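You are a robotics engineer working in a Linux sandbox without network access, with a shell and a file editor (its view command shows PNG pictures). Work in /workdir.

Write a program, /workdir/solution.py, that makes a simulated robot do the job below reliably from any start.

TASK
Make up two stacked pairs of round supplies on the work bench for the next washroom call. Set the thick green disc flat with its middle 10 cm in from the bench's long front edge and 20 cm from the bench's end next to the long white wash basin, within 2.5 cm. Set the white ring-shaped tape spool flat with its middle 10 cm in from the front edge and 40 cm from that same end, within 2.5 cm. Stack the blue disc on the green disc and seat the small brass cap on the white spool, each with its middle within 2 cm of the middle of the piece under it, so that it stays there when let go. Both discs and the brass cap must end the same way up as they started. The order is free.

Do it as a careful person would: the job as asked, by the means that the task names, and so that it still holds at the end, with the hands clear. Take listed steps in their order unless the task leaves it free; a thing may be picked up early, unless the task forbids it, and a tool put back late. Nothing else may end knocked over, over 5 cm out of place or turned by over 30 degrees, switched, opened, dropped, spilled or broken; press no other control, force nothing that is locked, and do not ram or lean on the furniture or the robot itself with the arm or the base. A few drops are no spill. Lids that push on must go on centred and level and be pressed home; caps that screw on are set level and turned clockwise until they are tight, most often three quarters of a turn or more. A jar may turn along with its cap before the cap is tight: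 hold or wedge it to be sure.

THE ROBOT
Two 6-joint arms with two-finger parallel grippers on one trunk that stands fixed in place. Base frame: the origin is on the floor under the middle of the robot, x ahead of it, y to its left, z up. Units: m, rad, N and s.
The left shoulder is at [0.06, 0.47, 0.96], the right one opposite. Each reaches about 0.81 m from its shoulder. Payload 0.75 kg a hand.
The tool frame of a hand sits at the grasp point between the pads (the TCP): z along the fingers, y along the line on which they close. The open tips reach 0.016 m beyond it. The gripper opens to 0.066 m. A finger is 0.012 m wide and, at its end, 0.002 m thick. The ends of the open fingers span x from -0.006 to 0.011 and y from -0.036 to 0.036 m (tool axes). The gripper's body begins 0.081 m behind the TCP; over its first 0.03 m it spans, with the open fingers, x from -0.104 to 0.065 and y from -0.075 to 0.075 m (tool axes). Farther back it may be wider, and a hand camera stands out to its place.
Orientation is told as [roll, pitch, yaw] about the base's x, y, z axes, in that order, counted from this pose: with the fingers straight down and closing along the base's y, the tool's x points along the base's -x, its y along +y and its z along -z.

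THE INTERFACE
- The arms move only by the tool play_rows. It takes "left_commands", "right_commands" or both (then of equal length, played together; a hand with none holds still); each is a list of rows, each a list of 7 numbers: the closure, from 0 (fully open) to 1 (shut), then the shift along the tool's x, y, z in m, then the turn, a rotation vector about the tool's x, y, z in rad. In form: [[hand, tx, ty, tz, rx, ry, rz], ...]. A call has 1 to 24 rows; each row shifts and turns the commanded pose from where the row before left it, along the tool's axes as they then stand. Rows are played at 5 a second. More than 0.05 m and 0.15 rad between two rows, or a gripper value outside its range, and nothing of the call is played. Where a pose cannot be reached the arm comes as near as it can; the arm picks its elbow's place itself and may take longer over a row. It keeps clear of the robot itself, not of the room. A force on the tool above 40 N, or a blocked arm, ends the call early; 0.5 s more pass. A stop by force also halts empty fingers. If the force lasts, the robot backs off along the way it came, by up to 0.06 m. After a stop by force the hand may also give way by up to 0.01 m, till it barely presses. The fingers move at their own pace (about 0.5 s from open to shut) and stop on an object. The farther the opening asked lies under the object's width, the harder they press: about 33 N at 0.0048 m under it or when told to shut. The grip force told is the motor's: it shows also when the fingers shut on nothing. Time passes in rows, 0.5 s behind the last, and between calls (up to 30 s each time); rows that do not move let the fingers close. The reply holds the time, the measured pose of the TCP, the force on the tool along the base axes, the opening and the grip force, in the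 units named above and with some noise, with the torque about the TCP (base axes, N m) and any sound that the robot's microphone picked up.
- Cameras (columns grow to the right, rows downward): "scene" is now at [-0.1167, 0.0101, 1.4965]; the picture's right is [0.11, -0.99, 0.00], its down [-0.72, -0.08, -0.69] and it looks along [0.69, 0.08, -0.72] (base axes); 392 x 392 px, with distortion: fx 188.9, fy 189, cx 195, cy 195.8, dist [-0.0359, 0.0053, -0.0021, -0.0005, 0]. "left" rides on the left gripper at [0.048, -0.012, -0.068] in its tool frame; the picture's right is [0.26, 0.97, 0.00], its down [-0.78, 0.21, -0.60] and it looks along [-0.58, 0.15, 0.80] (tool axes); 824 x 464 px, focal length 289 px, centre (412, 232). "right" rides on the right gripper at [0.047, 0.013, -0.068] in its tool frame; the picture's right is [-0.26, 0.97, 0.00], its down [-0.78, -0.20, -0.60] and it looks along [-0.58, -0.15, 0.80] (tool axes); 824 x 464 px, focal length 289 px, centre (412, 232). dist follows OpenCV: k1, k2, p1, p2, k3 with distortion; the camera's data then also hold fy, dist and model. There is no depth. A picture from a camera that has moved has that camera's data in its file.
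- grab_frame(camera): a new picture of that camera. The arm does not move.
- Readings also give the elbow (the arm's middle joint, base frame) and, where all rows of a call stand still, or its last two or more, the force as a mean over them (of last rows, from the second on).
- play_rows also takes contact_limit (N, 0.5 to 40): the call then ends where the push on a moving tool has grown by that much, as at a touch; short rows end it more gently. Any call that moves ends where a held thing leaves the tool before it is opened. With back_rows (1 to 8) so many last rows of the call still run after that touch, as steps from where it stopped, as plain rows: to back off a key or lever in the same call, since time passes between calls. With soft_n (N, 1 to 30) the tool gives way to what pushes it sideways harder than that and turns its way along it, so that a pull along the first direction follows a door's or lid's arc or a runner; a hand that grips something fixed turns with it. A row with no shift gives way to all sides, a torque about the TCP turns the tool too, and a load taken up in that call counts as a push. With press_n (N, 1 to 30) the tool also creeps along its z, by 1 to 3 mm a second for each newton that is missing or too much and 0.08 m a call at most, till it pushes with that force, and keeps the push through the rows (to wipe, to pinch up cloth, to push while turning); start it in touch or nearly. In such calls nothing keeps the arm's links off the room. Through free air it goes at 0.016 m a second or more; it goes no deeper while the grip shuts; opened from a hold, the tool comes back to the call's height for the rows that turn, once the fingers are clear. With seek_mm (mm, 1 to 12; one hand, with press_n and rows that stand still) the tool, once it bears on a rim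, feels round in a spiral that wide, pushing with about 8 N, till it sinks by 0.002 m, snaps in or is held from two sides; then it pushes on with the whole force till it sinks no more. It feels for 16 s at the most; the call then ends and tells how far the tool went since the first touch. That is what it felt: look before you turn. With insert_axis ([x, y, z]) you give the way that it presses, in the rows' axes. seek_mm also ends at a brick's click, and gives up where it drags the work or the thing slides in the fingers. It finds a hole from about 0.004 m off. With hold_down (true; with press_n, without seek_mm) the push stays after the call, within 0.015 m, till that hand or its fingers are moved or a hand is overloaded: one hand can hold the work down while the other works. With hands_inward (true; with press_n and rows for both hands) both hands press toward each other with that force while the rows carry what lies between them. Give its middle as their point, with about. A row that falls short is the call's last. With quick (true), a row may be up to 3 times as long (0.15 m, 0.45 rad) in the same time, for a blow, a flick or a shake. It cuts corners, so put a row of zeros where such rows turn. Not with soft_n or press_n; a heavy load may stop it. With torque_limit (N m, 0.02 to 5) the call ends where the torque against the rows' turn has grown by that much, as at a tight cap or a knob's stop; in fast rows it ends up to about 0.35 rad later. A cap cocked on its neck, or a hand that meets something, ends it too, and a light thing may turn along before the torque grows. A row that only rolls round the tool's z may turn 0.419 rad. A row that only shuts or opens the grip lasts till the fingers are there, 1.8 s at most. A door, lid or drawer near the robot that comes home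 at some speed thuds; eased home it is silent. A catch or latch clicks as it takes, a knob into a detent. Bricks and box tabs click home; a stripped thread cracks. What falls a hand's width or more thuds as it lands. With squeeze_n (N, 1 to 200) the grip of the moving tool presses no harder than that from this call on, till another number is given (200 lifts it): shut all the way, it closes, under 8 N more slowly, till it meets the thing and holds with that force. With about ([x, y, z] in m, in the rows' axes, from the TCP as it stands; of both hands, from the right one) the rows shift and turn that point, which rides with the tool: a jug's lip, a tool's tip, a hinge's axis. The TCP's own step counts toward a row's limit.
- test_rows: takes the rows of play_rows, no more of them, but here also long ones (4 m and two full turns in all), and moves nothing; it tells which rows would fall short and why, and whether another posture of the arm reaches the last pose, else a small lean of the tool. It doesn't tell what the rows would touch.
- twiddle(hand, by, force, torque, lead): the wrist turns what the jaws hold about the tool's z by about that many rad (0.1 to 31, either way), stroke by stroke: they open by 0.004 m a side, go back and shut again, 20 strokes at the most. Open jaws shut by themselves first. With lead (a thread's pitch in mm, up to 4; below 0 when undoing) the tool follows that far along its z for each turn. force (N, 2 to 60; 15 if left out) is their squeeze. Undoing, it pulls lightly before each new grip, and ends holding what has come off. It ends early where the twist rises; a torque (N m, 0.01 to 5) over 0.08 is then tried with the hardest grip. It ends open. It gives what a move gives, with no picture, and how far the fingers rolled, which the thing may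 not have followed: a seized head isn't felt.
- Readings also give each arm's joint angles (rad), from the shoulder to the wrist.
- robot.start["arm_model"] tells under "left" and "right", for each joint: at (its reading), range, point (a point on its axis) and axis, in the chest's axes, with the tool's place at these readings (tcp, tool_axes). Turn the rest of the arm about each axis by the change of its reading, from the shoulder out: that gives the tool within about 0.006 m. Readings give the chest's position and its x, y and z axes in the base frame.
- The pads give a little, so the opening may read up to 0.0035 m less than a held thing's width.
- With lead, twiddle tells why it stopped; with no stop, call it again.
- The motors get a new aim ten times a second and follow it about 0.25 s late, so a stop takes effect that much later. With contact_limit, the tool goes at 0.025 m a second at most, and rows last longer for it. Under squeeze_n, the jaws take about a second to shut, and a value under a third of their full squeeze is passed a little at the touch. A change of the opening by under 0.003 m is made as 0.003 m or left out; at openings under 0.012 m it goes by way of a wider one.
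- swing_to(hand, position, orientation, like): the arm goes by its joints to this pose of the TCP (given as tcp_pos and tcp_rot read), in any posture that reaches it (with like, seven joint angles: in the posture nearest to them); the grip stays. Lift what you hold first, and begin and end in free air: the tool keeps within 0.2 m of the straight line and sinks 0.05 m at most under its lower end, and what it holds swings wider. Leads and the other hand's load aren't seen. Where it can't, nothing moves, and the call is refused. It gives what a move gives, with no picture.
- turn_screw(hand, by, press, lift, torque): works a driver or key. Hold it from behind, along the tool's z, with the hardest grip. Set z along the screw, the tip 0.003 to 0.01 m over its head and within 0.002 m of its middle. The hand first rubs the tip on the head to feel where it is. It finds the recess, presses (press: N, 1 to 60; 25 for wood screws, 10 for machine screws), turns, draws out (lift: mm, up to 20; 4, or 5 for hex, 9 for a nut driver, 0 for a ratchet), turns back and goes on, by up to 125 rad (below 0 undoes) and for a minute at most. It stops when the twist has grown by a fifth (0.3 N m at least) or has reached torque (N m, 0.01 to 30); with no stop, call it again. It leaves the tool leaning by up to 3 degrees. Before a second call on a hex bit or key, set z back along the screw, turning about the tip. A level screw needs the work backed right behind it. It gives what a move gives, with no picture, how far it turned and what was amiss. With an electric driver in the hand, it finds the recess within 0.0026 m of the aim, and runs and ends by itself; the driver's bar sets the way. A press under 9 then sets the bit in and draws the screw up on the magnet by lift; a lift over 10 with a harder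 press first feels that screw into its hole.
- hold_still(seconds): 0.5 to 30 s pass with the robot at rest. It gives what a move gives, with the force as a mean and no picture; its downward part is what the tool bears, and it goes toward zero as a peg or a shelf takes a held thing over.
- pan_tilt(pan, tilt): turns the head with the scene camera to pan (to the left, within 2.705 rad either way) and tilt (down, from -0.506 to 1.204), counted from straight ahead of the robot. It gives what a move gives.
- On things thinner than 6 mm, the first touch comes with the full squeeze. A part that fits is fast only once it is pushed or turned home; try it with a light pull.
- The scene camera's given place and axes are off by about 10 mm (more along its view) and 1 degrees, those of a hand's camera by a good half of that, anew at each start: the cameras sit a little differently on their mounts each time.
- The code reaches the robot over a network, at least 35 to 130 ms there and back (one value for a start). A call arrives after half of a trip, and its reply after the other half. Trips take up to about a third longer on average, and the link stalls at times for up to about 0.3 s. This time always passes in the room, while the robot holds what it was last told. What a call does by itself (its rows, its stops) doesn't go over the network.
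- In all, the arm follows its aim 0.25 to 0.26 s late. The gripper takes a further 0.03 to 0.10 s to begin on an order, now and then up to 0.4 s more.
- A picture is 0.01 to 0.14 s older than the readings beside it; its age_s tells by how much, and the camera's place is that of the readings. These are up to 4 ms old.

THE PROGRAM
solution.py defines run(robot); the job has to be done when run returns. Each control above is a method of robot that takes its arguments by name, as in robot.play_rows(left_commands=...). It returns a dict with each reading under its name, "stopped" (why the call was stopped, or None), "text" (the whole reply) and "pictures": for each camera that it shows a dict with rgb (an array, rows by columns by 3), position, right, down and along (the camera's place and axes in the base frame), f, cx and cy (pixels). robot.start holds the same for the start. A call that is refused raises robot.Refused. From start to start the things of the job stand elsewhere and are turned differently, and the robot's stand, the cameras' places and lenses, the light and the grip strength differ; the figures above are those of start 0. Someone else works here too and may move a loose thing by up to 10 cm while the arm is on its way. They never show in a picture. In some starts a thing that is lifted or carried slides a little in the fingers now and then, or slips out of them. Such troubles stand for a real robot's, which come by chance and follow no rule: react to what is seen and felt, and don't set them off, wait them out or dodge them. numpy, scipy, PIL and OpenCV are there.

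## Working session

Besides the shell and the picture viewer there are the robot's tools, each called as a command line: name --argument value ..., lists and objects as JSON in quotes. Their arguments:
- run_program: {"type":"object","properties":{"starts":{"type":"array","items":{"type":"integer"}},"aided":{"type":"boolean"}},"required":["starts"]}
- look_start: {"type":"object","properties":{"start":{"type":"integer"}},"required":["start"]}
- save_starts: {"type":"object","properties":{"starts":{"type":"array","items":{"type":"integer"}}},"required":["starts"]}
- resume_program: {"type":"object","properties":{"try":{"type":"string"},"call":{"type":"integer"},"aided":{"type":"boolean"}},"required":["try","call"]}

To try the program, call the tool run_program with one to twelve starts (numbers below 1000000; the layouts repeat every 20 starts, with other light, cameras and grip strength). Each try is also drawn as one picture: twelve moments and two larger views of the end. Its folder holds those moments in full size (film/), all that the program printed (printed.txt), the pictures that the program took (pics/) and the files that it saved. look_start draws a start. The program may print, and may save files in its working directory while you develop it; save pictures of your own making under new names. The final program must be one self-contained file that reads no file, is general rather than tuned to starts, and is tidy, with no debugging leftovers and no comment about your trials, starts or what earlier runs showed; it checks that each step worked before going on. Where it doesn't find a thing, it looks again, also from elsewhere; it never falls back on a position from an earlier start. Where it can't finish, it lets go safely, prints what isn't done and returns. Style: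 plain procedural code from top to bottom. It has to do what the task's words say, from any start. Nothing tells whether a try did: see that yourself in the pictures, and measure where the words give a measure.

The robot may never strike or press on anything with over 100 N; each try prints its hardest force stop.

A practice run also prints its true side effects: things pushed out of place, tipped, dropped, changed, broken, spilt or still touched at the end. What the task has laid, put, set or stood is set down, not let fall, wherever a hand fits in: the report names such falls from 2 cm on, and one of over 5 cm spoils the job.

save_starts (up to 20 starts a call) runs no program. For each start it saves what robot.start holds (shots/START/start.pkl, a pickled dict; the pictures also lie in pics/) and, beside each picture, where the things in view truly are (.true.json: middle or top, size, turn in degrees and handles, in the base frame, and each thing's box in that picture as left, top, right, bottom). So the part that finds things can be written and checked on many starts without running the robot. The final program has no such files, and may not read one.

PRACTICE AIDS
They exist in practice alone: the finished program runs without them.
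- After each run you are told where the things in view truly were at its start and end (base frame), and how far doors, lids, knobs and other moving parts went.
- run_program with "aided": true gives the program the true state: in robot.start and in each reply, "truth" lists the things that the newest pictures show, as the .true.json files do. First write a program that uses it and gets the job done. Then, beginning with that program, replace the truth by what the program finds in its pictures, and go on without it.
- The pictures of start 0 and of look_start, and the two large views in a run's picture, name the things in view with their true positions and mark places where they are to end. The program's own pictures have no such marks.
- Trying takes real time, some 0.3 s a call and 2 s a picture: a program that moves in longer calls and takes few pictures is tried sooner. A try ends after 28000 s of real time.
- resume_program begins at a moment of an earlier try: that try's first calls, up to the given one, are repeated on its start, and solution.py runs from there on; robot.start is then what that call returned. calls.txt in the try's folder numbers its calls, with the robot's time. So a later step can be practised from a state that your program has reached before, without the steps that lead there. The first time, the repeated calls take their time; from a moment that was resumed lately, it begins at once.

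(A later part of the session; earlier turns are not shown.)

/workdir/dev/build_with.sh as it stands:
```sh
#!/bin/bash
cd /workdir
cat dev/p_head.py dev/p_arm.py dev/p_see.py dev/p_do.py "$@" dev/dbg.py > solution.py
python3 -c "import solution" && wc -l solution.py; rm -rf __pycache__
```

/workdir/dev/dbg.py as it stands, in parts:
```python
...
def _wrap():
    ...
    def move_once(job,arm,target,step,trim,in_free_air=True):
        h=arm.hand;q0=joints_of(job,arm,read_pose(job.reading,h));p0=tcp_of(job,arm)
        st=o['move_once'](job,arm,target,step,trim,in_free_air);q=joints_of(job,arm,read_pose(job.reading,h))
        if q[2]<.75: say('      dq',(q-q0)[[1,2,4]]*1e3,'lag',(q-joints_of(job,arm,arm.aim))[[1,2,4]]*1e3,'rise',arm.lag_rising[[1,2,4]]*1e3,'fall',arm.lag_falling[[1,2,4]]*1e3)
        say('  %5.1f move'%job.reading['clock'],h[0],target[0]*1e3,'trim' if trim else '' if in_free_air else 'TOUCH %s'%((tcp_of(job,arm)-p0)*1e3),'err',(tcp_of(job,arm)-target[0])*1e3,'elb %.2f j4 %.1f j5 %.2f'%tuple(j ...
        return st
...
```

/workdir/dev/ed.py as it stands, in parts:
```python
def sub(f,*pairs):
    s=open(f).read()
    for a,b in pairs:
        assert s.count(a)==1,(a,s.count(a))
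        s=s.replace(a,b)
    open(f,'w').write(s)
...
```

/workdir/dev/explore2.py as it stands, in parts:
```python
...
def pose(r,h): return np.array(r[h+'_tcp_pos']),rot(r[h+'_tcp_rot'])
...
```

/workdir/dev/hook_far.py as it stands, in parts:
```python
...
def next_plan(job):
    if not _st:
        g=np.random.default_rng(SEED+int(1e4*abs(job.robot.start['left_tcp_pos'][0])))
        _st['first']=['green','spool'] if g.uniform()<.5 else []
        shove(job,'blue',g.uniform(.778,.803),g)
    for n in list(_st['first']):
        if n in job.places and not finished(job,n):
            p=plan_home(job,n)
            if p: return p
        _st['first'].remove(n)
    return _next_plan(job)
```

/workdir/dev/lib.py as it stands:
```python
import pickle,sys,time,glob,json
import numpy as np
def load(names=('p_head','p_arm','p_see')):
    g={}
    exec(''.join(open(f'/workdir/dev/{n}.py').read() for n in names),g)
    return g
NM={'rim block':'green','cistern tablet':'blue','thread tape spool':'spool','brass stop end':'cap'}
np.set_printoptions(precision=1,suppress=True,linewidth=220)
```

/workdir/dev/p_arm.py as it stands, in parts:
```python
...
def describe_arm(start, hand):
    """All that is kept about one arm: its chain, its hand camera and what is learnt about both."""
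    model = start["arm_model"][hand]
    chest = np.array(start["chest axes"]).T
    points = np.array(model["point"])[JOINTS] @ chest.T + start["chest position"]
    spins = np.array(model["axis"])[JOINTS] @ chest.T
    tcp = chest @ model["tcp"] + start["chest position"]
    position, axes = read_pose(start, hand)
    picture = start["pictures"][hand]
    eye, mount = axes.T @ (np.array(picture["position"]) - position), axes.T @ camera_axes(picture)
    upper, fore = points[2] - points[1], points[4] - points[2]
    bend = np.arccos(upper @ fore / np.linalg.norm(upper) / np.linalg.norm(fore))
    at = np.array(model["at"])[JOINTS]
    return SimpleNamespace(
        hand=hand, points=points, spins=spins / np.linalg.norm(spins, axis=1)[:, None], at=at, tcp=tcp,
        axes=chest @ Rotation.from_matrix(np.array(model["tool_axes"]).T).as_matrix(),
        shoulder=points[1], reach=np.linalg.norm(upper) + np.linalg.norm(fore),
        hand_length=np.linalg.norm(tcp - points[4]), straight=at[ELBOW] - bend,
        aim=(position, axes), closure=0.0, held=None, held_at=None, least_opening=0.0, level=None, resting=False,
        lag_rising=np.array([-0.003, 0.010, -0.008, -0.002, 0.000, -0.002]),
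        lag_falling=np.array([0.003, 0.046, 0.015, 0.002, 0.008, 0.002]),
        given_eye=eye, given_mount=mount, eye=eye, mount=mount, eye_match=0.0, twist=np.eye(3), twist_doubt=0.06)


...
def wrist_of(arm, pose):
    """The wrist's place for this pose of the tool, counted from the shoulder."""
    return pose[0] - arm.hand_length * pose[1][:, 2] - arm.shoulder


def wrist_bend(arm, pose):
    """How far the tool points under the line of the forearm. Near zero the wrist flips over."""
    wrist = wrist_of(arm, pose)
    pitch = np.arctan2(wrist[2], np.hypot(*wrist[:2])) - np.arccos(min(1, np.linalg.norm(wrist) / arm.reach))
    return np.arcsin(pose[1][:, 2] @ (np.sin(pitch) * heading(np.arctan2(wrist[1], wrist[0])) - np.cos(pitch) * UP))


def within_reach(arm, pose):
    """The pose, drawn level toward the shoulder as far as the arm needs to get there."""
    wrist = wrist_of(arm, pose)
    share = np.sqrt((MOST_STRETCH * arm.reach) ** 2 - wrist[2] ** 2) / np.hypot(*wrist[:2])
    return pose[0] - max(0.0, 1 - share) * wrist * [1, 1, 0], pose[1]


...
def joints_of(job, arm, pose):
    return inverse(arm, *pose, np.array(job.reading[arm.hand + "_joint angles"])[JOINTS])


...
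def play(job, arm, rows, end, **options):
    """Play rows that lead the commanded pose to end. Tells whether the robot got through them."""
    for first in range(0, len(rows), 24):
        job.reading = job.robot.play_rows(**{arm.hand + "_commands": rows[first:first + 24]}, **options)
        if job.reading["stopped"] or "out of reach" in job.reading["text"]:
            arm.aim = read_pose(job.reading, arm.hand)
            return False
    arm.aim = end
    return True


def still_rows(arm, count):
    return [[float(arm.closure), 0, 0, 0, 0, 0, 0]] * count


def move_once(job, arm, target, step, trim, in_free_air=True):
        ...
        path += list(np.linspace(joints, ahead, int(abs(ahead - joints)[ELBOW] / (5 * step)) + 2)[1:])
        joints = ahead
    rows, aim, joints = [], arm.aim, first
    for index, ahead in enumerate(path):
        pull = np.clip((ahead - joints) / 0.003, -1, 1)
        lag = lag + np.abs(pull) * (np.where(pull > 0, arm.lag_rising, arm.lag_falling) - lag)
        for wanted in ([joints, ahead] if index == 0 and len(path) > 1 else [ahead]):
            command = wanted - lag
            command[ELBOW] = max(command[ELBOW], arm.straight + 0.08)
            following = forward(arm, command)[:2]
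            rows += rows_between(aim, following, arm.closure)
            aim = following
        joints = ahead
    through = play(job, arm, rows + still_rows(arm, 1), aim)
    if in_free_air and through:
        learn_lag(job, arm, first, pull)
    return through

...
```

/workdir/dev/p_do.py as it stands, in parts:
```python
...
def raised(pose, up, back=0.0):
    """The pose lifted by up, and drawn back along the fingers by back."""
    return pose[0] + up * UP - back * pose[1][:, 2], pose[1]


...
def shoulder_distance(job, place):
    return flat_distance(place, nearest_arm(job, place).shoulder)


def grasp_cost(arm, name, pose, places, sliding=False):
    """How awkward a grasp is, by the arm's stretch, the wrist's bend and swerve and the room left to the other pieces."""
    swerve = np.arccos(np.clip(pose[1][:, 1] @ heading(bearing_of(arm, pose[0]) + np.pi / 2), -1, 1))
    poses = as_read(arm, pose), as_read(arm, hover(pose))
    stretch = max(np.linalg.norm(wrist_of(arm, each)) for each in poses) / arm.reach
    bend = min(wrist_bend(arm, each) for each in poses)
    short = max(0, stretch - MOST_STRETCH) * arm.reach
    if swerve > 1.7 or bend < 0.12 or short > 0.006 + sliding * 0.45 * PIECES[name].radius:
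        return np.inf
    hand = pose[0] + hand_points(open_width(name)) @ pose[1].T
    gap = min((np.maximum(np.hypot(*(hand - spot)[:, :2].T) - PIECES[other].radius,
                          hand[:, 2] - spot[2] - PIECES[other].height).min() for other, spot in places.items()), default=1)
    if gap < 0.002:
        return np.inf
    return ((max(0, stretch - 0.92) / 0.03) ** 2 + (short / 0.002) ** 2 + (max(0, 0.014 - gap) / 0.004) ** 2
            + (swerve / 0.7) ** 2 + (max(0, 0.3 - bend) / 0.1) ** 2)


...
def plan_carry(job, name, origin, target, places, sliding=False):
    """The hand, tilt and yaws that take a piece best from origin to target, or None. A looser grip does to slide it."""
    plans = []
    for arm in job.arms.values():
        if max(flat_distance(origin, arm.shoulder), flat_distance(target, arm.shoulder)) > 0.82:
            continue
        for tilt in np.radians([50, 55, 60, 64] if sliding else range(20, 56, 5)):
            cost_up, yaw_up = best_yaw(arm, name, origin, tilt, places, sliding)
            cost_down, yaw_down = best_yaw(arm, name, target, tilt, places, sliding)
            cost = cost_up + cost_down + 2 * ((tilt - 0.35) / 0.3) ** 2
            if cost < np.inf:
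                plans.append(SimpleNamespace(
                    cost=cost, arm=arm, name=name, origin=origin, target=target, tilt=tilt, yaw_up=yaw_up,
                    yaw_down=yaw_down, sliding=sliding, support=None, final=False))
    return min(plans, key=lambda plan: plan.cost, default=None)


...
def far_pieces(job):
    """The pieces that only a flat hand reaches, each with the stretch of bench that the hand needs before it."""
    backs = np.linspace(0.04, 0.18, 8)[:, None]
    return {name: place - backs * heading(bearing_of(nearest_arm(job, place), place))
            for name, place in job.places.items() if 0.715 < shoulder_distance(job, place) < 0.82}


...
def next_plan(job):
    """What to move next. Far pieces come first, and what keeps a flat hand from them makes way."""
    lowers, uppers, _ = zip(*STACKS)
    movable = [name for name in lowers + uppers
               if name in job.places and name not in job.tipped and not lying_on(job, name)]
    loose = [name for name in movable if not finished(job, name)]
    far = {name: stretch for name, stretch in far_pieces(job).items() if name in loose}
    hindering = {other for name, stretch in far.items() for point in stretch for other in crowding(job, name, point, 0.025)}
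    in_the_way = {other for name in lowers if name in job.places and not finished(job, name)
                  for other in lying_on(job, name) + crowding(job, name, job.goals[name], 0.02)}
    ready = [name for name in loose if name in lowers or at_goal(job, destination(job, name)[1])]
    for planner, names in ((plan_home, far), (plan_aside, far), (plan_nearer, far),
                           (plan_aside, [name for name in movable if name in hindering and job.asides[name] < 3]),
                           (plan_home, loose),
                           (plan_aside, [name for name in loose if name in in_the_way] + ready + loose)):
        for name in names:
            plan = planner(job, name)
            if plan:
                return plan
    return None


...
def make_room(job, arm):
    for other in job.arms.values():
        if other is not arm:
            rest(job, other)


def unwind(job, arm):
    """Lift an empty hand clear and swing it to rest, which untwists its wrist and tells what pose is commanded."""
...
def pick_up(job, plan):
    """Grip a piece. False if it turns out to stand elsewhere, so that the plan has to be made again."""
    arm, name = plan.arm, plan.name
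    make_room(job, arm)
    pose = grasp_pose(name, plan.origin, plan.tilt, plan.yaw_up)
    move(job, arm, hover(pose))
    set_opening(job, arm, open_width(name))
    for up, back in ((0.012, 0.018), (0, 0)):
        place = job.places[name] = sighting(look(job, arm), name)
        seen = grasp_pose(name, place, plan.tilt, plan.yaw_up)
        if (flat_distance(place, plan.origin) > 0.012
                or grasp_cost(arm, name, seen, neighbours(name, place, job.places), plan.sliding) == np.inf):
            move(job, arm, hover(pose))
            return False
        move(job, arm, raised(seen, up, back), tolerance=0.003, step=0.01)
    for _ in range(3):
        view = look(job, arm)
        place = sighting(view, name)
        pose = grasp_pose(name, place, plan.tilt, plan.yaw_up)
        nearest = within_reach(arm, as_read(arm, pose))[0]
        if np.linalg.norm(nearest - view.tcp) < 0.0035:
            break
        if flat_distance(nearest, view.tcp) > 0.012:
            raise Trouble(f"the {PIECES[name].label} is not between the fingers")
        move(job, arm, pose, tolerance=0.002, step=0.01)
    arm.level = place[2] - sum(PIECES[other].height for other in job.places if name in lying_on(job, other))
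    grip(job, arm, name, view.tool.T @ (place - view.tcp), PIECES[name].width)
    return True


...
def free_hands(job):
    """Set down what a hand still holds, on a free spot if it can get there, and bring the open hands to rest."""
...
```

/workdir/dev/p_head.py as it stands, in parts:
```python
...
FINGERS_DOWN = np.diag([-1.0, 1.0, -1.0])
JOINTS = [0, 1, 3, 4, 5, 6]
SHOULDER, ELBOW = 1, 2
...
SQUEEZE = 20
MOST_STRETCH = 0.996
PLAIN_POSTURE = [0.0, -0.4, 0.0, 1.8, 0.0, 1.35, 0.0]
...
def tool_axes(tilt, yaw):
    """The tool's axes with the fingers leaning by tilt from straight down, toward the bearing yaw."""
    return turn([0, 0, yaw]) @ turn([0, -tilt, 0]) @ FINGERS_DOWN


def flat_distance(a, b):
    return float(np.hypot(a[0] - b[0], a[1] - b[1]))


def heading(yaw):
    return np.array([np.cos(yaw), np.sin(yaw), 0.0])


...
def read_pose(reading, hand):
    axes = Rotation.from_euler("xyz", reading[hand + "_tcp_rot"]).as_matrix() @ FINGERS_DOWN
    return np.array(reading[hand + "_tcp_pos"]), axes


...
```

```bash
cd /workdir; python3 - <<'E'
import sys; sys.path.insert(0,'dev')
from ed import *
sub('dev/p_head.py',('MOST_STRETCH = 0.996','MOST_STRETCH = 0.998'))
f='dev/p_do.py'
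sub(f,('[50, 55, 60, 64]','[50, 55, 60, 63]'),
('sliding * 0.45 *','sliding * 0.4 *'),
('0.715 < shoulder_distance(job, place) < 0.82','0.715 < shoulder_distance(job, place) < 0.81'),
('job.asides[name] < 3','job.asides[name] < 2'),
('''    for up, back in ((0.012, 0.018), (0, 0)):
        place = job.places[name] = sighting''','''    for up, back, step in ((0.014, 0, 0.025) if plan.sliding else (0.012, 0.018, 0.01), (0, 0, 0.01)):
        place = job.places[name] = sighting'''),
('raised(seen, up, back), tolerance=0.003, step=0.01)','raised(seen, up, back), tolerance=0.003, step=step)'),
)
sub('dev/dbg.py',("[:70]","[:170]"))
sub('dev/hook_far.py',("g.uniform(.778,.803)","g.uniform(.785,.80)"))
E
echo "SEED=1" > /tmp/seed.py; dev/build_with.sh /tmp/seed.py dev/hook_far.py; awk '/SHOVED/{f=1} f' runs/027_start10/trace.txt | awk '/PLAN \(.blue/{g=1} g' | head -50 | cut -c1-200;  awk '/SHOVED/{f=1} f' runs/027_start17/trace.txt | awk '/PLAN \(.blue/{g=1} g' | head -30 | cut -c1-200
```

```text
1439 solution.py
PLAN ('blue', 'right', array([721.1, -29.6, 862.1]), array([692. , -49. , 862.1]), None, 'tilt 64 yaw 34 19 cost 27.5')
   60.8 move r [676.2 -59.5 948.3]  err [ 0.6  0.7 -3.1] elb 0.90 j4 -0.0 j5 0.25 F [27.7, 18.8, -2.5] op 0.066  
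        opening 0.065 0.066 0.2 [-0.1  0.   0.3] 
        LOOK 6 r tw [-0.1 -0.7  0.2] eye 0.99  |blue [720 -30 863][-1 -1  3] 0.83 d3
      dq [ 197.3 -248.2   39.8] lag [ 7.1 18.4 -1. ] rise [ 9.   1.7 -2. ] fall [50.3 18.3  8.7]
   65.5 move r [699.  -44.3 903.6]  err [-0.3  0.4  3. ] elb 0.66 j4 -0.0 j5 0.29 F [-27.7, -18.4, 2.4] op 0.066  
      dq [  1.5  12.3 -22.9] lag [ 8.6 -1.3  9.6] rise [ 8.7 -0.1 -1.8] fall [50.2 17.7  9.2]
   66.6 move r [699.  -44.3 903.6] trim err [-0.4  0.9  0.1] elb 0.67 j4 -0.0 j5 0.27 F [4.0, 4.1, 5.2] op 0.066  
        LOOK 7 r tw [-0.1 -0.8  0.3] eye 0.99  |blue [722 -29 861][1 0 1] 0.90 d2
      dq [ 137.8 -219.8   93.2] lag [-29.8  89.  -36.8] rise [ -3.3   3.9 -13.8] fall [46.2 29.7  5.2]
   69.2 move r [710.7 -36.9 882.6]  err [-1.7 -1.3  2.3] elb 0.46 j4 -0.0 j5 0.35 F [-17.1, -11.2, 4.8] op 0.066  
      dq [ 0.6 10.6  0.4] lag [-41.2 111.6 -48.4] rise [-15.3   7.9 -25.8] fall [42.2 41.7  1.2]
   70.7 move r [710.7 -36.9 882.6] trim err [-2.3 -2.9 -3.3] elb 0.46 j4 0.0 j5 0.36 F [-5.0, -3.1, 4.4] op 0.066  
      dq [ 2.4 -3.4  1.3] lag [0. 0. 0.] rise [-15.3   7.9 -25.8] fall [42.2 41.7  1.2]
   71.9 move r [710.7 -36.9 882.6] trim err [-2.1 -3.  -3.8] elb 0.46 j4 -0.0 j5 0.36 F [9.1, 5.4, 6.6] op 0.066 STOP short 
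      dq [-0.2 -2.4 13.7] lag [0. 0. 0.] rise [-15.3   7.9 -25.8] fall [42.2 41.7  1.2]
   73.1 move r [710.7 -36.9 882.6] trim err [-3.3 -2.9 -4.9] elb 0.45 j4 0.0 j5 0.38 F [-21.4, -13.7, 3.5] op 0.066 STOP short 
      dq [  5.3 -16.1   4.7] lag [0. 0. 0.] rise [-15.3   7.9 -25.8] fall [42.2 41.7  1.2]
   74.3 move r [710.7 -36.9 882.6] trim err [-2.6 -1.9 -2.2] elb 0.45 j4 0.0 j5 0.38 F [-24.6, -17.0, 4.4] op 0.066 STOP short 
      dq [ -0.4  -9.  -12.7] lag [-46.2  92.7 -53.5] rise [-27.3  11.9 -37.8] fall [38.2 53.7 -2.8]
   75.7 move r [710.7 -36.9 882.6] trim err [-1.3  0.2  4.7] elb 0.43 j4 -0.0 j5 0.37 F [4.6, 3.1, 3.4] op 0.066  
        LOOK 8 r tw [-0.1 -0.8  0.2] eye 0.99  |blue [723 -29 861][2 0 1] 0.86 d2
      dq [ -0.5  20.9 -12.2] lag [0. 0. 0.] rise [-27.3  11.9 -37.8] fall [38.2 53.7 -2.8]
   77.3 move r [710.9 -37.  882.5] trim err [-2.4 -0.8 -2.6] elb 0.45 j4 -0.0 j5 0.35 F [-4.7, -3.4, 3.0] op 0.066 STOP short 
      dq [  0.9 -14.5  22.7] lag [0. 0. 0.] rise [-27.3  11.9 -37.8] fall [38.2 53.7 -2.8]
   78.4 move r [710.9 -37.  882.5] trim err [-2.9 -0.7 -0.4] elb 0.44 j4 -0.0 j5 0.38 F [7.2, 3.5, 2.7] op 0.066 STOP short 
      dq [ -1.8  15.2 -13.6] lag [-60.  126.3 -67.4] rise [-39.3  15.9 -49.8] fall [34.2 65.7 -6.8]
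   79.8 move r [710.9 -37.  882.5] trim err [-3.6 -0.5 -3.8] elb 0.45 j4 0.0 j5 0.36 F [3.8, 3.3, 2.8] op 0.066  
      dq [-0.2  0.8  0.9] lag [0. 0. 0.] rise [-39.3  15.9 -49.8] fall [34.2 65.7 -6.8]
   80.8 move r [710.9 -37.  882.5] trim err [-3.  -1.7 -4.2] elb 0.45 j4 0.0 j5 0.36 F [21.2, 12.8, 5.2] op 0.066 STOP short 
      dq [-6.2 13.  -8.6] lag [0. 0. 0.] rise [-39.3  15.9 -49.8] fall [34.2 65.7 -6.8]
   81.6 move r [710.9 -37.  882.5] trim err [-3.4 -1.7 -4. ] elb 0.46 j4 0.0 j5 0.36 F [21.0, 15.9, 6.2] op 0.066 STOP short 
      dq [ 1.8 -5.7 10.1] lag [0. 0. 0.] rise [-39.3  15.9 -49.8] fall [34.2 65.7 -6.8]
   82.4 move r [710.9 -37.  882.5] trim err [-3.5 -2.2 -4.5] elb 0.46 j4 -0.0 j5 0.36 F [20.8, 14.3, 6.4] op 0.066 STOP short 
        relax [-1.4 -1.2 -1.9] [-20.8, -13.1, 1.7] 
        LOOK 9 r tw [-0.2 -0.5  0.5] eye 0.99  |blue [724 -29 861][3 0 1] 0.91 d2
      dq [ -8.   19.7 -25.7] lag [0. 0. 0.] rise [-39.3  15.9 -49.8] fall [34.2 65.7 -6.8]
   84.7 move r [711.4 -37.  882.2] trim err [-5.2 -2.7 -4.7] elb 0.47 j4 -0.0 j5 0.37 F [-9.9, -5.2, 9.1] op 0.066 STOP short 
      dq [ -6.   14.  -12.7] lag [0. 0. 0.] rise [-39.3  15.9 -49.8] fall [34.2 65.7 -6.8]
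   85.5 move r [711.4 -37.  882.2] trim err [-4.5 -4.  -4.4] elb 0.49 j4 -0.0 j5 0.35 F [22.0, 15.4, 10.9] op 0.066 STOP short 
      dq [-1.5  3.4 -2. ] lag [0. 0. 0.] rise [-39.3  15.9 -49.8] fall [34.2 65.7 -6.8]
   86.3 move r [711.4 -37.  882.2] trim err [-4.6 -4.1 -4.5] elb 0.49 j4 -0.0 j5 0.35 F [8.1, 4.9, 10.0] op 0.066 STOP short 
      dq [-1.  -2.7 20.9] lag [0. 0. 0.] rise [-39.3  15.9 -49.8] fall [34.2 65.7 -6.8]
   87.3 move r [711.4 -37.  882.2] trim err [-5.5 -5.5 -6.1] elb 0.49 j4 -0.0 j5 0.37 F [14.0, 10.9, 12.3] op 0.066 STOP short 
      dq [-4.3  9.1 -7.8] lag [0. 0. 0.] rise [-39.3  15.9 -49.8] fall [34.2 65.7 -6.8]
   88.1 move r [711.4 -37.  882.2] trim err [-5.7 -5.4 -5.7] elb 0.50 j4 -0.0 j5 0.36 F [19.8, 15.3, 11.8] op 0.066 STOP short 
      dq [-7.9 13.   4.2] lag [0. 0. 0.] rise [-39.3  15.9 -49.8] fall [34.2 65.7 -6.8]
   89.0 move r [711.4 -37.  882.2] trim err [-6.5 -6.9 -6.4] elb 0.51 j4 -0.1 j5 0.37 F [0.9, 2.0, 13.1] op 0.066 STOP short 
PRINT Note: the right hand stays 0.011 m off its way.
        opening 0.088 0.066 0.0 [-0.2  0.2  0. ] 
PLAN ('blue', 'right', array([694.4,  -7.6, 862.9]), array([666.1, -28.2, 862.9]), None, 'tilt 60 yaw 36 36 cost 19.5')
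   60.6 move r [652.4 -38.2 945.4] trim err [ 0.9 -0.1 -1.9] elb 0.90 j4 -0.1 j5 0.33 F [29.2, 21.4, -2.0] op 0.0655  
        opening 0.065 0.0655 0.0 [ 0.  -0.1  0.2] 
        LOOK 6 r tw [ 0.8  0.3 -0.2] eye 1.00  |blue [693  -7 863][-6  9  3] 0.82 d3
      dq [ 193.5 -250.4   45.8] lag [ 8.5 13.1  5.7] rise [10.8  3.7  1.7] fall [48.9 16.5  5.8]
   65.2 move r [673.7 -21.  901.3]  err [0.5 0.4 6.7] elb 0.66 j4 -0.0 j5 0.37 F [-30.4, -22.9, 0.3] op 0.0655  
      dq [ -2.1  25.5 -33.4] lag [6.5 2.8 5.1] rise [8.2 3.1 1.6] fall [48.  16.3  5.4]
   66.2 move r [673.7 -21.  901.3] trim err [0.3 0.1 2.1] elb 0.68 j4 -0.0 j5 0.34 F [6.9, 4.8, 5.1] op 0.0655  
        LOOK 7 r tw [ 0.8  0.7 -0.1] eye 1.00  |blue [694  -6 861][-5 10  1] 0.96 d2
      dq [ 163.6 -248.7   93.8] lag [-19.2  73.1 -28.4] rise [ -3.8   7.1 -10.4] fall [44.  28.3  1.4]
   69.3 move r [686.4 -11.6 878.9]  err [-0.9 -1.7 -0.4] elb 0.43 j4 -0.0 j5 0.43 F [-28.7, -22.5, 2.0] op 0.0655  
        LOOK 8 r tw [0.8 0.2 0.2] eye 1.00  |blue [697  -6 861][-2 10  1] 0.85 d2
        opening 0 0.042 19.6 [ 0.   0.3 -3.5] 
      dq [-2.3 -0.9 12.2] lag [-12.   48.  -33.5] rise [ -8.7  11.1 -22.4] fall [42.4 40.1 -2.6]
   72.8 move r [684.7 -13.6 878.6] trim err [ 0.1  0.  -3.5] elb 0.42 j4 -0.0 j5 0.45 F [-6.8, -5.7, 3.1] op 0.042  
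   75.6 move r [654.1 -37.  879. ]  err [-0.2  1.7 -3.6] elb 0.94 j4 -0.1 j5 0.20 F [26.3, 21.0, -5.6] op 0.042  
        LOOK 9 r tw [ 1.   1.1 -0.9] eye 1.00  |blue [665 -25 862][-3 14  2] 0.76 d1 held_at [ 2.9  0.9 20.4]
   76.9 move r [653.6 -38.5 879.9] trim err [ 0.6 -1.4 -4.5] elb 0.97 j4 -0.0 j5 0.17 F [27.0, 21.6, -6.7] op 0.042  
   77.9 move r [653.6 -38.5 879.9] trim err [ 0.8 -1.4 -2.1] elb 0.98 j4 -0.0 j5 0.15 F [27.3, 20.9, -7.7] op 0.042  
   78.9 move r [653.6 -38.5 879.9] trim err [2.2 1.8 7. ] elb 0.94 j4 0.0 j5 0.20 F [-6.8, -2.2, -8.3] op 0.042  
   79.9 move r [653.6 -38.5 879.9] trim err [-0.2 -0.6 -0.8] elb 0.96 j4 0.0 j5 0.18 F [8.7, 4.2, -7.4] op 0.042  
        LOOK 10 r tw [ 0.9  1.4 -0.7] eye 1.00  |blue [663 -32 865][-4 11  1] 0.87 d1 held_at [ 4.6 -0.1 18. ]
   81.8 move r [653.4 -39.1 870.9] TOUCH [ 1.3  0.4 -4.5] err [1.3 0.4 3.7] elb 0.96 j4 0.0 j5 0.16 F [-11.7, -9.7, 10.0] op 0.042  
        relax [0.  0.2 0.1] [-3.9, -1.9, -0.9] 
        opening 0.065 0.065 0.1 [ 0.6 -1.1  0.6] 
   85.7 move r [648.3 -44.7 900.4]  err [-1.6 -0.3  1. ] elb 1.03 j4 0.0 j5 0.19 F [23.8, 18.0, -7.2] op 0.065  
   87.6 move r [620.5 -64.9 940.3]  err [2.1 0.7 3.6] elb 1.23 j4 -0.0 j5 0.15 F [22.2, 15.7, -3.2] op 0.065  
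        opening 0.066 0.065 0.0 [-0.2 -0.1  0.1] 
        LOOK 11 r tw [ 0.7  0.1 -0.6] eye 1.00  |blue [663 -32 863][-5 10  3] 0.82 d3
PLAN ('blue', 'right', array([662.9, -32.1, 862.6]), array([548.1, -27.7, 865. ]), None, 'tilt 50 yaw 36 57 cost 9.1')
```

```bash
cd /workdir; cat > dev/hook_drag.py <<'E'

# ---- experiment: full stretch
def work(job):
    free_hands(job)
    for arm in job.arms.values():
        make_room(job,arm)
        yaw=-0.65 if arm.hand=='left' else 0.65
        axes=tool_axes(np.radians(60),yaw)
        def P(st,z=0.93):
            wz=z+0.2*0.5-0.96
            return np.r_[(arm.shoulder+heading(yaw)*(np.sqrt((st*arm.reach)**2-wz**2)+arm.hand_length*np.sin(np.radians(60))))[:2],z],axes
        def rep(tag,t):
            p,a=read_pose(job.reading,arm.hand);q=joints_of(job,arm,(p,a))
            print(tag,arm.hand,'elb %.3f (mine %.3f) stretch %.4f'%(job.reading[arm.hand+'_joint angles'][3],q[2],np.linalg.norm(wrist_of(arm,(p,a)))/arm.reach),'radial %.1f z %.1f tilt %.1f'%((p-t[0])@heading(yaw)*1e3,(p-t[0])[2]*1e3,np.degrees(np.arccos(-a[2,2]))),job.reading[arm.hand+'_wrist_force'],job.reading['stopped'],'|',[l for l in job.reading['text'].split('\n') if 'reach' in l or 'short' in l])
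        for st,n in ((0.99,2),(0.996,2),(0.999,2),(1.002,2),(1.01,2),(0.999,6),(1.003,6)):
            s=P(0.95)
            job.reading=job.robot.swing_to(hand=arm.hand,position=s[0].tolist(),orientation=Rotation.from_matrix(axes@FINGERS_DOWN).as_euler('xyz').tolist(),like=PLAIN_POSTURE)
            t=P(st);d=axes.T@(t[0]-s[0])/n
            job.reading=job.robot.play_rows(**{arm.hand+'_commands':[[0,*d.tolist(),0,0,0]]*n+still_rows(arm,1)});rep('%.3f/%d'%(st,n),t)
            job.reading=job.robot.play_rows(**{arm.hand+'_commands':still_rows(arm,8)});rep('   still',t)
            job.reading=job.robot.play_rows(**{arm.hand+'_commands':[[0,*(-d).tolist(),0,0,0]]*n+still_rows(arm,1)});rep('   back',s)
        arm.resting=False;unwind(job,arm)
E
dev/build_with.sh dev/hook_drag.py
```

```text
1432 solution.py
```

run_program --starts '[10]' --aided true

```text
start 10: the program ran to its end; ended at 54 s after 38 calls; force stops 5, the hardest at 40 N; side effects: none; picture: runs/028_start10/film.png
truly, at the start (base frame, m): rim block middle [0.629, -0.309, 0.871], turned 49.0 degrees; thread tape spool middle [0.553, 0.171, 0.867], turned -110.0 degrees; cistern tablet middle [0.639, -0.082, 0.869], turned -32.0 degrees; brass stop end middle [0.564, 0.099, 0.869], turned 154.0 degrees
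truly, at the end (base frame, m): rim block middle [0.629, -0.309, 0.871], turned 49.0 degrees; thread tape spool middle [0.553, 0.171, 0.867], turned -110.0 degrees; cistern tablet middle [0.639, -0.082, 0.869], turned -32.0 degrees; brass stop end middle [0.564, 0.099, 0.869], turned 154.0 degrees; strength tester pen middle [0.782, 0.122, 0.869], turned -90.0 degrees; floor cleaner refill bottle middle [0.837, -0.08, 0.952], turned 0.0 degrees; mixing paddle middle [0.852, 0.105, 0.864], turned -90.0 degrees; floor cleaner trigger middle [0.803, -0.08, 1.041], turned to -0.0 degrees (shut 0.0, open 20.0); floor cleaner sprayer head middle [0.834, -0.08, 0.982], turned 0.0 degrees; mixing beaker middle [0.827, 0.26, 0.918], turned -90.0 degrees; hygiene swab middle [0.76, -0.243, 0.865], turned 180.0 degrees; glass cleaner refill bottle middle [0.997, -0.02, 0.952], turned 0.0 degrees; furred drain grate middle [0.792, 0.36, 0.862], turned 180.0 degrees; glass cleaner sprayer head middle [0.994, -0.02, 0.982], turned 0.0 degrees; kitchen scale middle [0.902, -0.25, 0.869], turned -90.0 degrees; kitchen scale tare button middle [0.816, -0.305, 0.879], slid to -0.0 (shut 0.0, open 0.002)
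truly, parts that move: floor cleaner trigger turns from 0 (shut) to 20 (open) degrees: -0 at the start, -0 to -0 on the way, -0 at the end; kitchen scale tare button slides from 0 (shut) to 2 (open) mm: -0 at the start, -0 to -0 on the way, -0 at the end
 force on the tool passed its limit at 40 N (the readings are from after the stop); the commanded pose is now the measured one | []
0.999/2 left elb 0.298 (mine 0.302) stretch 0.9985 radial -1.8 z -12.1 tilt 58.7 [-14.4, 11.5, 2.3] None | []
   still left elb 0.295 (mine 0.295) stretch 0.9987 radial -1.7 z -11.9 tilt 58.7 [-12.6, 11.1, 2.1] None | []
   back left elb 0.590 (mine 0.593) stretch 0.9803 radial 14.2 z -43.7 tilt 56.1 [-27.6, 20.9, 2.3] stopped in row 3 (left hand): the force on the tool passed its limit at 40 N (the readings are from after the stop); the commanded pose is now the measured one | []
1.002/2 left elb 0.278 (mine 0.279) stretch 0.9990 radial -3.0 z -11.9 tilt 58.8 [-11.9, 9.6, 2.3] None | []
   still left elb 0.276 (mine 0.269) stretch 0.9992 radial -2.9 z -11.8 tilt 58.8 [-11.3, 8.6, 2.3] None | []
   back left elb 0.585 (mine 0.584) stretch 0.9811 radial 15.0 z -43.7 tilt 56.2 [-28.1, 22.1, 0.8] stopped in row 3 (left hand): the force on the tool passed its limit at 40 N (the readings are from after the stop); the commanded pose is now the measured one | []
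1.010/2 left elb 0.333 (mine 0.333) stretch 0.9976 radial -9.0 z -12.5 tilt 58.7 [-17.9, 15.0, 1.0] None | ['left hand out of reach, approached as far as the arm can: row 2 (row 2: joint 2 at its end (1 is at the shoulder); short by 0.007 m and 0.0 rad)']
   still left elb 0.325 (mine 0.330) stretch 0.9976 radial -8.7 z -12.2 tilt 58.8 [-15.4, 12.4, 2.6] None | []
   back left elb 0.660 (mine 0.665) stretch 0.9726 radial 9.6 z -44.0 tilt 56.1 [-26.4, 19.8, 1.0] stopped in row 3 (left hand): the force on the tool passed its limit at 40 N (the readings are from after the stop); the commanded pose is now the measured one | []
0.999/6 left elb 0.314 (mine 0.326) stretch 0.9978 radial -1.9 z -12.9 tilt 58.8 [-9.0, 6.9, 2.6] None | []
   still left elb 0.314 (mine 0.331) stretch 0.9976 radial -1.9 z -13.2 tilt 58.8 [-6.7, 6.3, 2.4] None | []
   back left elb 0.833 (mine 0.834) stretch 0.9495 radial -3.7 z -44.7 tilt 56.4 [29.3, -23.2, -5.2] None | []
1.003/6 left elb 0.304 (mine 0.311) stretch 0.9983 radial -4.0 z -13.5 tilt 58.8 [-16.4, 12.2, 1.9] None | []
   still left elb 0.302 (mine 0.315) stretch 0.9981 radial -3.8 z -13.3 tilt 58.9 [-13.7, 9.7, 2.9] None | []
   back left elb 0.833 (mine 0.835) stretch 0.9493 radial -4.0 z -43.5 tilt 56.4 [29.5, -21.2, -5.7] None | []
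Stopped: it found no way there; nothing moved.
Not in place: brass cap, blue disc, white spool, green disc.
```

```bash
cd /workdir; cat runs/028_start10/printed.txt | cut -c1-200 | head -8; python3 - <<'E'
import pickle
s=pickle.load(open('/workdir/shots/10/start.pkl','rb'))
for h in ('left','right'): print(s['arm_model'][h]['range'], s['arm_model'][h]['at'])
E
grep -B1 "elb 0.[34]" runs/027_start10/trace.txt | grep -c move; grep -n "joint angles" -r runs/027_start10/printed.txt | head -2
```

```text
0.990/2 left elb 0.463 (mine 0.468) stretch 0.9907 radial -1.0 z -13.8 tilt 58.6 [-28.7, 21.0, 0.3] None | []
   still left elb 0.461 (mine 0.461) stretch 0.9912 radial -0.7 z -13.6 tilt 58.6 [-23.7, 17.3, 1.3] None | []
   back left elb 0.819 (mine 0.820) stretch 0.9516 radial -3.2 z -44.5 tilt 56.1 [29.5, -21.1, -5.4] None | []
0.996/2 left elb 0.370 (mine 0.371) stretch 0.9961 radial -1.4 z -13.6 tilt 58.6 [-22.9, 16.9, 1.2] None | []
   still left elb 0.360 (mine 0.362) stretch 0.9965 radial -1.1 z -13.1 tilt 58.7 [-18.4, 14.2, 1.9] None | []
   back left elb 0.656 (mine 0.657) stretch 0.9734 radial 10.6 z -43.6 tilt 56.3 [-25.6, 19.8, 2.0] stopped in row 3 (left hand): the force on the tool passed its limit at 40 N (the readings are from 
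0.999/2 left elb 0.298 (mine 0.302) stretch 0.9985 radial -1.8 z -12.1 tilt 58.7 [-14.4, 11.5, 2.3] None | []
   still left elb 0.295 (mine 0.295) stretch 0.9987 radial -1.7 z -11.9 tilt 58.7 [-12.6, 11.1, 2.1] None | []
[[-3.05433, 3.05433], [-1.81514, 1.22173], [0.0, 0.0], [0.03491, 3.10669], [-3.05433, 3.05433], [-1.8326, 2.19911], [-3.05433, 3.05433]] [0.91874, 0.36024, 0.0, 1.16797, 0.00017, 1.62508, 0.91735]
[[-3.05433, 3.05433], [-1.81514, 1.22173], [0.0, 0.0], [0.03491, 3.10669], [-3.05433, 3.05433], [-1.8326, 2.19911], [-3.05433, 3.05433]] [0.87668, 0.15254, 0.0, 1.20812, 0.00052, 1.79315, 0.87511]
46
```

```bash
cd /workdir; cat > dev/an29.py <<'E'
import sys,pickle;sys.path.insert(0,'dev')
import numpy as np
from lib import load
g=load();np.set_printoptions(precision=4)
s=pickle.load(open('/workdir/shots/10/start.pkl','rb'))
a=g['describe_arm'](s,'left')
print(a.reach,a.hand_length,a.straight,np.linalg.norm(a.points[2]-a.points[1]),np.linalg.norm(a.points[4]-a.points[2]),a.shoulder)
for sh in (1.2217,1.21):
  for el in (.24,.3,.35,.4,.45,.5,.55,.6):
    q=np.array([0,sh,el,0,0.3,0]);p,ax,_=g['forward'](a,q);w=g['wrist_of'](a,(p,ax))
    print(sh,el,'wrist r %.4f z %.4f  stretch %.4f'%(np.hypot(*w[:2]),w[2],np.linalg.norm(w)/a.reach))
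E
python3 dev/an29.py
```

```text
0.6058188643005356 0.19971394543419144 0.1962733111559577 0.30583435741343645 0.2999845068870991 [0.0602 0.47   0.9601]
1.2217 0.24 wrist r 0.6004 z 0.0792  stretch 0.9997
1.2217 0.3 wrist r 0.6019 z 0.0612  stretch 0.9986
1.2217 0.35 wrist r 0.6022 z 0.0462  stretch 0.9970
1.2217 0.4 wrist r 0.6018 z 0.0312  stretch 0.9947
1.2217 0.45 wrist r 0.6007 z 0.0163  stretch 0.9919
1.2217 0.5 wrist r 0.5988 z 0.0014  stretch 0.9884
1.2217 0.55 wrist r 0.5962 z -0.0133  stretch 0.9843
1.2217 0.6 wrist r 0.5928 z -0.0280  stretch 0.9796
1.21 0.24 wrist r 0.5995 z 0.0862  stretch 0.9997
1.21 0.3 wrist r 0.6011 z 0.0683  stretch 0.9986
1.21 0.35 wrist r 0.6016 z 0.0533  stretch 0.9970
1.21 0.4 wrist r 0.6014 z 0.0383  stretch 0.9947
1.21 0.45 wrist r 0.6005 z 0.0233  stretch 0.9919
1.21 0.5 wrist r 0.5987 z 0.0084  stretch 0.9884
1.21 0.55 wrist r 0.5963 z -0.0064  stretch 0.9843
1.21 0.6 wrist r 0.5931 z -0.0210  stretch 0.9796
```

```bash
cd /workdir; python3 - <<'E'
import sys; sys.path.insert(0,'dev')
from ed import *
sub('dev/p_head.py',('MOST_STRETCH = 0.998','MOST_STRETCH = 0.996'))
f='dev/p_arm.py'
sub(f,
('''    at = np.array(model["at"])[JOINTS]
''','''    at = np.array(model["at"])[JOINTS]
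    shoulder_end = model["range"][SHOULDER][1] - 0.002
    lowest = np.arctan2(upper[2], np.hypot(*upper[:2])) - (shoulder_end - at[SHOULDER]) + 0.006
'''),
('''        shoulder=points[1], reach=np.linalg.norm(upper) + np.linalg.norm(fore),
        hand_length=np.linalg.norm(tcp - points[4]), straight=at[ELBOW] - bend,
''','''        shoulder=points[1], reach=np.linalg.norm(upper) + np.linalg.norm(fore), fore_length=np.linalg.norm(fore),
        hand_length=np.linalg.norm(tcp - points[4]), straight=at[ELBOW] - bend, shoulder_end=shoulder_end,
        lowest_elbow=np.linalg.norm(upper) * np.array([np.cos(lowest), np.sin(lowest)]),
'''),
('''    wrist = wrist_of(arm, pose)
    share = np.sqrt((MOST_STRETCH * arm.reach) ** 2 - wrist[2] ** 2) / np.hypot(*wrist[:2])
    return pose[0] - max(0.0, 1 - share) * wrist * [1, 1, 0], pose[1]
''','''    wrist, (out, up) = wrist_of(arm, pose), arm.lowest_elbow
    farthest = min(np.sqrt((MOST_STRETCH * arm.reach) ** 2 - wrist[2] ** 2),
                   out + np.sqrt(arm.fore_length ** 2 - min(0.0, wrist[2] - up) ** 2))
    return pose[0] - max(0.0, 1 - farthest / np.hypot(*wrist[:2])) * wrist * [1, 1, 0], pose[1]
'''),
('''            command[ELBOW] = max(command[ELBOW], arm.straight + 0.08)
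''','''            command[SHOULDER] = min(command[SHOULDER], arm.shoulder_end)
            command[ELBOW] = max(command[ELBOW], arm.straight + 0.08)
'''))
sub('dev/p_do.py',('''    short = max(0, stretch - MOST_STRETCH) * arm.reach
''','''    short = flat_distance(poses[0][0], within_reach(arm, poses[0])[0])
'''),('0.715 < shoulder_distance(job, place) < 0.81','0.715 < shoulder_distance(job, place) < 0.805'))
sub('dev/hook_far.py',("g.uniform(.785,.80)","g.uniform(.783,.797)"))
E
echo "SEED=1" > /tmp/seed.py; dev/build_with.sh /tmp/seed.py dev/hook_far.py; python3 - <<'E'
import sys,pickle;sys.path.insert(0,'/workdir/dev')
import numpy as np
from lib import load
g=load();np.set_printoptions(precision=4)
for n in range(0,20,3):
  s=pickle.load(open(f'/workdir/shots/{n}/start.pkl','rb'))
  for h in('left','right'):
    a=g['describe_arm'](s,h);print(n,h,a.lowest_elbow,round(a.straight,3),round(a.reach,4))
E
```

```text
1444 solution.py
0 left [0.3019 0.0491] 0.196 0.6059
0 right [0.3018 0.0491] 0.196 0.6058
3 left [0.3019 0.0491] 0.196 0.6058
3 right [0.3019 0.0491] 0.196 0.6059
6 left [0.3019 0.0491] 0.196 0.6059
6 right [0.3019 0.0491] 0.196 0.6059
9 left [0.3019 0.0491] 0.196 0.6058
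9 right [0.3019 0.0491] 0.196 0.6059
12 left [0.3019 0.049 ] 0.196 0.6058
12 right [0.3019 0.0491] 0.196 0.6058
15 left [0.3019 0.0491] 0.196 0.6059
15 right [0.3019 0.0491] 0.196 0.6059
18 left [0.3019 0.0491] 0.196 0.6058
18 right [0.3019 0.0491] 0.196 0.6059
```

run_program --starts '[0,3,9,10,11,17]' --aided true

```text
start 0: the program ran to its end; ended at 491 s after 285 calls; force stops 2, the hardest at 40 N; side effects: none; picture: runs/029_start0/film.png
truly, at the start (base frame, m): rim block middle [0.563, -0.231, 0.871], turned 148.0 degrees; thread tape spool middle [0.592, 0.421, 0.867], turned -105.0 degrees; cistern tablet middle [0.615, 0.074, 0.869], turned 67.0 degrees; brass stop end middle [0.582, 0.268, 0.869], turned 98.0 degrees
truly, at the end (base frame, m): rim block middle [0.6, -0.062, 0.871], turned 160.0 degrees; thread tape spool middle [0.605, 0.141, 0.867], turned -138.0 degrees; cistern tablet middle [0.6, -0.06, 0.891], turned 48.0 degrees; brass stop end middle [0.608, 0.141, 0.884], turned 88.0 degrees
truly, parts that move: kitchen scale tare button slides from 0 (shut) to 2 (open) mm: -0 at the start, -0 to -0 on the way, -0 at the end; floor cleaner trigger turns from 0 (shut) to 20 (open) degrees: -0 at the start, -0 to -0 on the way, -0 at the end; glass cleaner trigger turns from 0 (shut) to 20 (open) degrees: -0 at the start, -0 to -0 on the way, -0 at the end; scrubber on-off key slides from 0 (shut) to 4 (open) mm: -0 at the start, -0 to -0 on the way, -0 at the end; scrubber brush turns from 0 (shut) to 360 (open) degrees: 0 at the start, 0 to 0 on the way, 0 at the end
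SHOVED to [709.4  17.  869.2] 0.792
Note: the brass cap is not to be seen on the white spool.
Note: the brass cap has tipped.
Note: the fingers missed the brass cap.
Note: the brass cap has tipped.
Both stacks are in place.

start 3: the program ran to its end; ended at 324 s after 204 calls; force stops 6, the hardest at 40 N; side effects: none; picture: runs/029_start3/film.png
truly, at the start (base frame, m): rim block middle [0.645, -0.182, 0.871], turned 100.0 degrees; thread tape spool middle [0.553, 0.407, 0.867], turned 73.0 degrees; cistern tablet middle [0.6, 0.073, 0.869], turned 162.0 degrees; brass stop end middle [0.549, 0.272, 0.869], turned -47.0 degrees
truly, at the end (base frame, m): rim block middle [0.601, -0.061, 0.871], turned 111.0 degrees; thread tape spool middle [0.606, 0.136, 0.867], turned 47.0 degrees; cistern tablet middle [0.602, -0.059, 0.891], turned 102.0 degrees; brass stop end middle [0.608, 0.135, 0.884], turned -58.0 degrees
truly, parts that move: kitchen scale tare button slides from 0 (shut) to 2 (open) mm: -0 at the start, -0 to -0 on the way, -0 at the end; floor cleaner trigger turns from 0 (shut) to 20 (open) degrees: -0 at the start, -0 to -0 on the way, -0 at the end; glass cleaner trigger turns from 0 (shut) to 20 (open) degrees: -0 at the start, -0 to -0 on the way, -0 at the end; scrubber brush turns from 0 (shut) to 360 (open) degrees: 0 at the start, 0 to 0 on the way, 0 at the end
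SHOVED to [699.3   1.  860.5] 0.793
Both stacks are in place.

start 9: the program ran to its end; ended at 257 s after 159 calls; force stops 0; side effects: none; picture: runs/029_start9/film.png
truly, at the start (base frame, m): rim block middle [0.602, -0.168, 0.871], turned 151.0 degrees; thread tape spool middle [0.562, 0.294, 0.867], turned 74.0 degrees; cistern tablet middle [0.664, 0.03, 0.869], turned 115.0 degrees; brass stop end middle [0.56, 0.229, 0.869], turned -51.0 degrees
truly, at the end (base frame, m): rim block middle [0.6, -0.061, 0.871], turned 161.0 degrees; thread tape spool middle [0.602, 0.143, 0.867], turned 62.0 degrees; cistern tablet middle [0.6, -0.062, 0.891], turned 109.0 degrees; brass stop end middle [0.605, 0.141, 0.884], turned -59.0 degrees
truly, parts that move: kitchen scale tare button slides from 0 (shut) to 2 (open) mm: -0 at the start, -0 to -0 on the way, -0 at the end; floor cleaner trigger turns from 0 (shut) to 20 (open) degrees: -0 at the start, -0 to -0 on the way, -0 at the end; glass cleaner trigger turns from 0 (shut) to 20 (open) degrees: -0 at the start, -0 to -0 on the way, -0 at the end
SHOVED to [694.5   9.9 867.3] 0.784
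Both stacks are in place.

start 10: the program ran to its end; ended at 403 s after 251 calls; force stops 0; side effects: none; picture: runs/029_start10/film.png
truly, at the start (base frame, m): rim block middle [0.629, -0.309, 0.871], turned 49.0 degrees; thread tape spool middle [0.553, 0.171, 0.867], turned -110.0 degrees; cistern tablet middle [0.639, -0.082, 0.869], turned -32.0 degrees; brass stop end middle [0.564, 0.099, 0.869], turned 154.0 degrees
truly, at the end (base frame, m): rim block middle [0.602, -0.157, 0.871], turned 60.0 degrees; thread tape spool middle [0.604, 0.039, 0.867], turned -113.0 degrees; cistern tablet middle [0.603, -0.157, 0.891], turned -55.0 degrees; brass stop end middle [0.604, 0.04, 0.884], turned 151.0 degrees
truly, parts that move: floor cleaner trigger turns from 0 (shut) to 20 (open) degrees: -0 at the start, -0 to -0 on the way, -0 at the end; kitchen scale tare button slides from 0 (shut) to 2 (open) mm: -0 at the start, -0 to -0 on the way, -0 at the end; glass cleaner trigger turns from 0 (shut) to 20 (open) degrees: -0 at the start, -0 to -0 on the way, -0 at the end; sprayer relief button slides from 0 (shut) to 4 (open) mm: -0 at the start, -0 to -0 on the way, -0 at the end
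SHOVED to [718.8 -31.8 862.8] 0.791
Note: the blue disc slipped out of the right hand.
Note: the green disc slipped out of the right hand.
Both stacks are in place.

start 11: the program ran to its end; ended at 339 s after 192 calls; force stops 2, the hardest at 40 N; side effects: none; picture: runs/029_start11/film.png
truly, at the start (base frame, m): rim block middle [0.536, -0.174, 0.871], turned 99.0 degrees; thread tape spool middle [0.577, 0.373, 0.867], turned -62.0 degrees; cistern tablet middle [0.678, 0.056, 0.869], turned -30.0 degrees; brass stop end middle [0.57, 0.28, 0.869], turned -168.0 degrees
truly, at the end (base frame, m): rim block middle [0.605, -0.062, 0.871], turned 104.0 degrees; thread tape spool middle [0.604, 0.149, 0.867], turned -91.0 degrees; cistern tablet middle [0.742, 0.028, 0.869], turned 143.0 degrees; brass stop end middle [0.607, 0.147, 0.884], turned -180.0 degrees
truly, parts that move: kitchen scale tare button slides from 0 (shut) to 2 (open) mm: -0 at the start, -0 to -0 on the way, -0 at the end; floor cleaner trigger turns from 0 (shut) to 20 (open) degrees: -0 at the start, -0 to -0 on the way, -0 at the end; glass cleaner trigger turns from 0 (shut) to 20 (open) degrees: -0 at the start, -0 to -0 on the way, -0 at the end; scrubber on-off key slides from 0 (shut) to 4 (open) mm: -0 at the start, -0 to -0 on the way, -0 at the end
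SHOVED to [720.5  23.1 869.2] 0.797
Note: the green disc slipped out of the right hand.
Note: the blue disc slipped out of the left hand.
Not in place: blue disc.

start 17: the program ran to its end; ended at 312 s after 193 calls; force stops 4, the hardest at 40 N; side effects: none; picture: runs/029_start17/film.png
truly, at the start (base frame, m): rim block middle [0.642, -0.261, 0.871], turned -16.0 degrees; thread tape spool middle [0.552, 0.288, 0.867], turned 4.0 degrees; cistern tablet middle [0.656, -0.046, 0.869], turned 90.0 degrees; brass stop end middle [0.546, 0.135, 0.869], turned -114.0 degrees
truly, at the end (base frame, m): rim block middle [0.603, -0.113, 0.871], turned 0.0 degrees; thread tape spool middle [0.603, 0.086, 0.867], turned -13.0 degrees; cistern tablet middle [0.604, -0.112, 0.891], turned 115.0 degrees; brass stop end middle [0.604, 0.084, 0.884], turned -116.0 degrees
truly, parts that move: floor cleaner trigger turns from 0 (shut) to 20 (open) degrees: -0 at the start, -0 to -0 on the way, -0 at the end; kitchen scale tare button slides from 0 (shut) to 2 (open) mm: -0 at the start, -0 to -0 on the way, -0 at the end; glass cleaner trigger turns from 0 (shut) to 20 (open) degrees: -0 at the start, -0 to -0 on the way, -0 at the end; sprayer relief button slides from 0 (shut) to 4 (open) mm: -0 at the start, -0 to -0 on the way, -0 at the end
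SHOVED to [695.8  -7.9 862.8] 0.786
Both stacks are in place.
```

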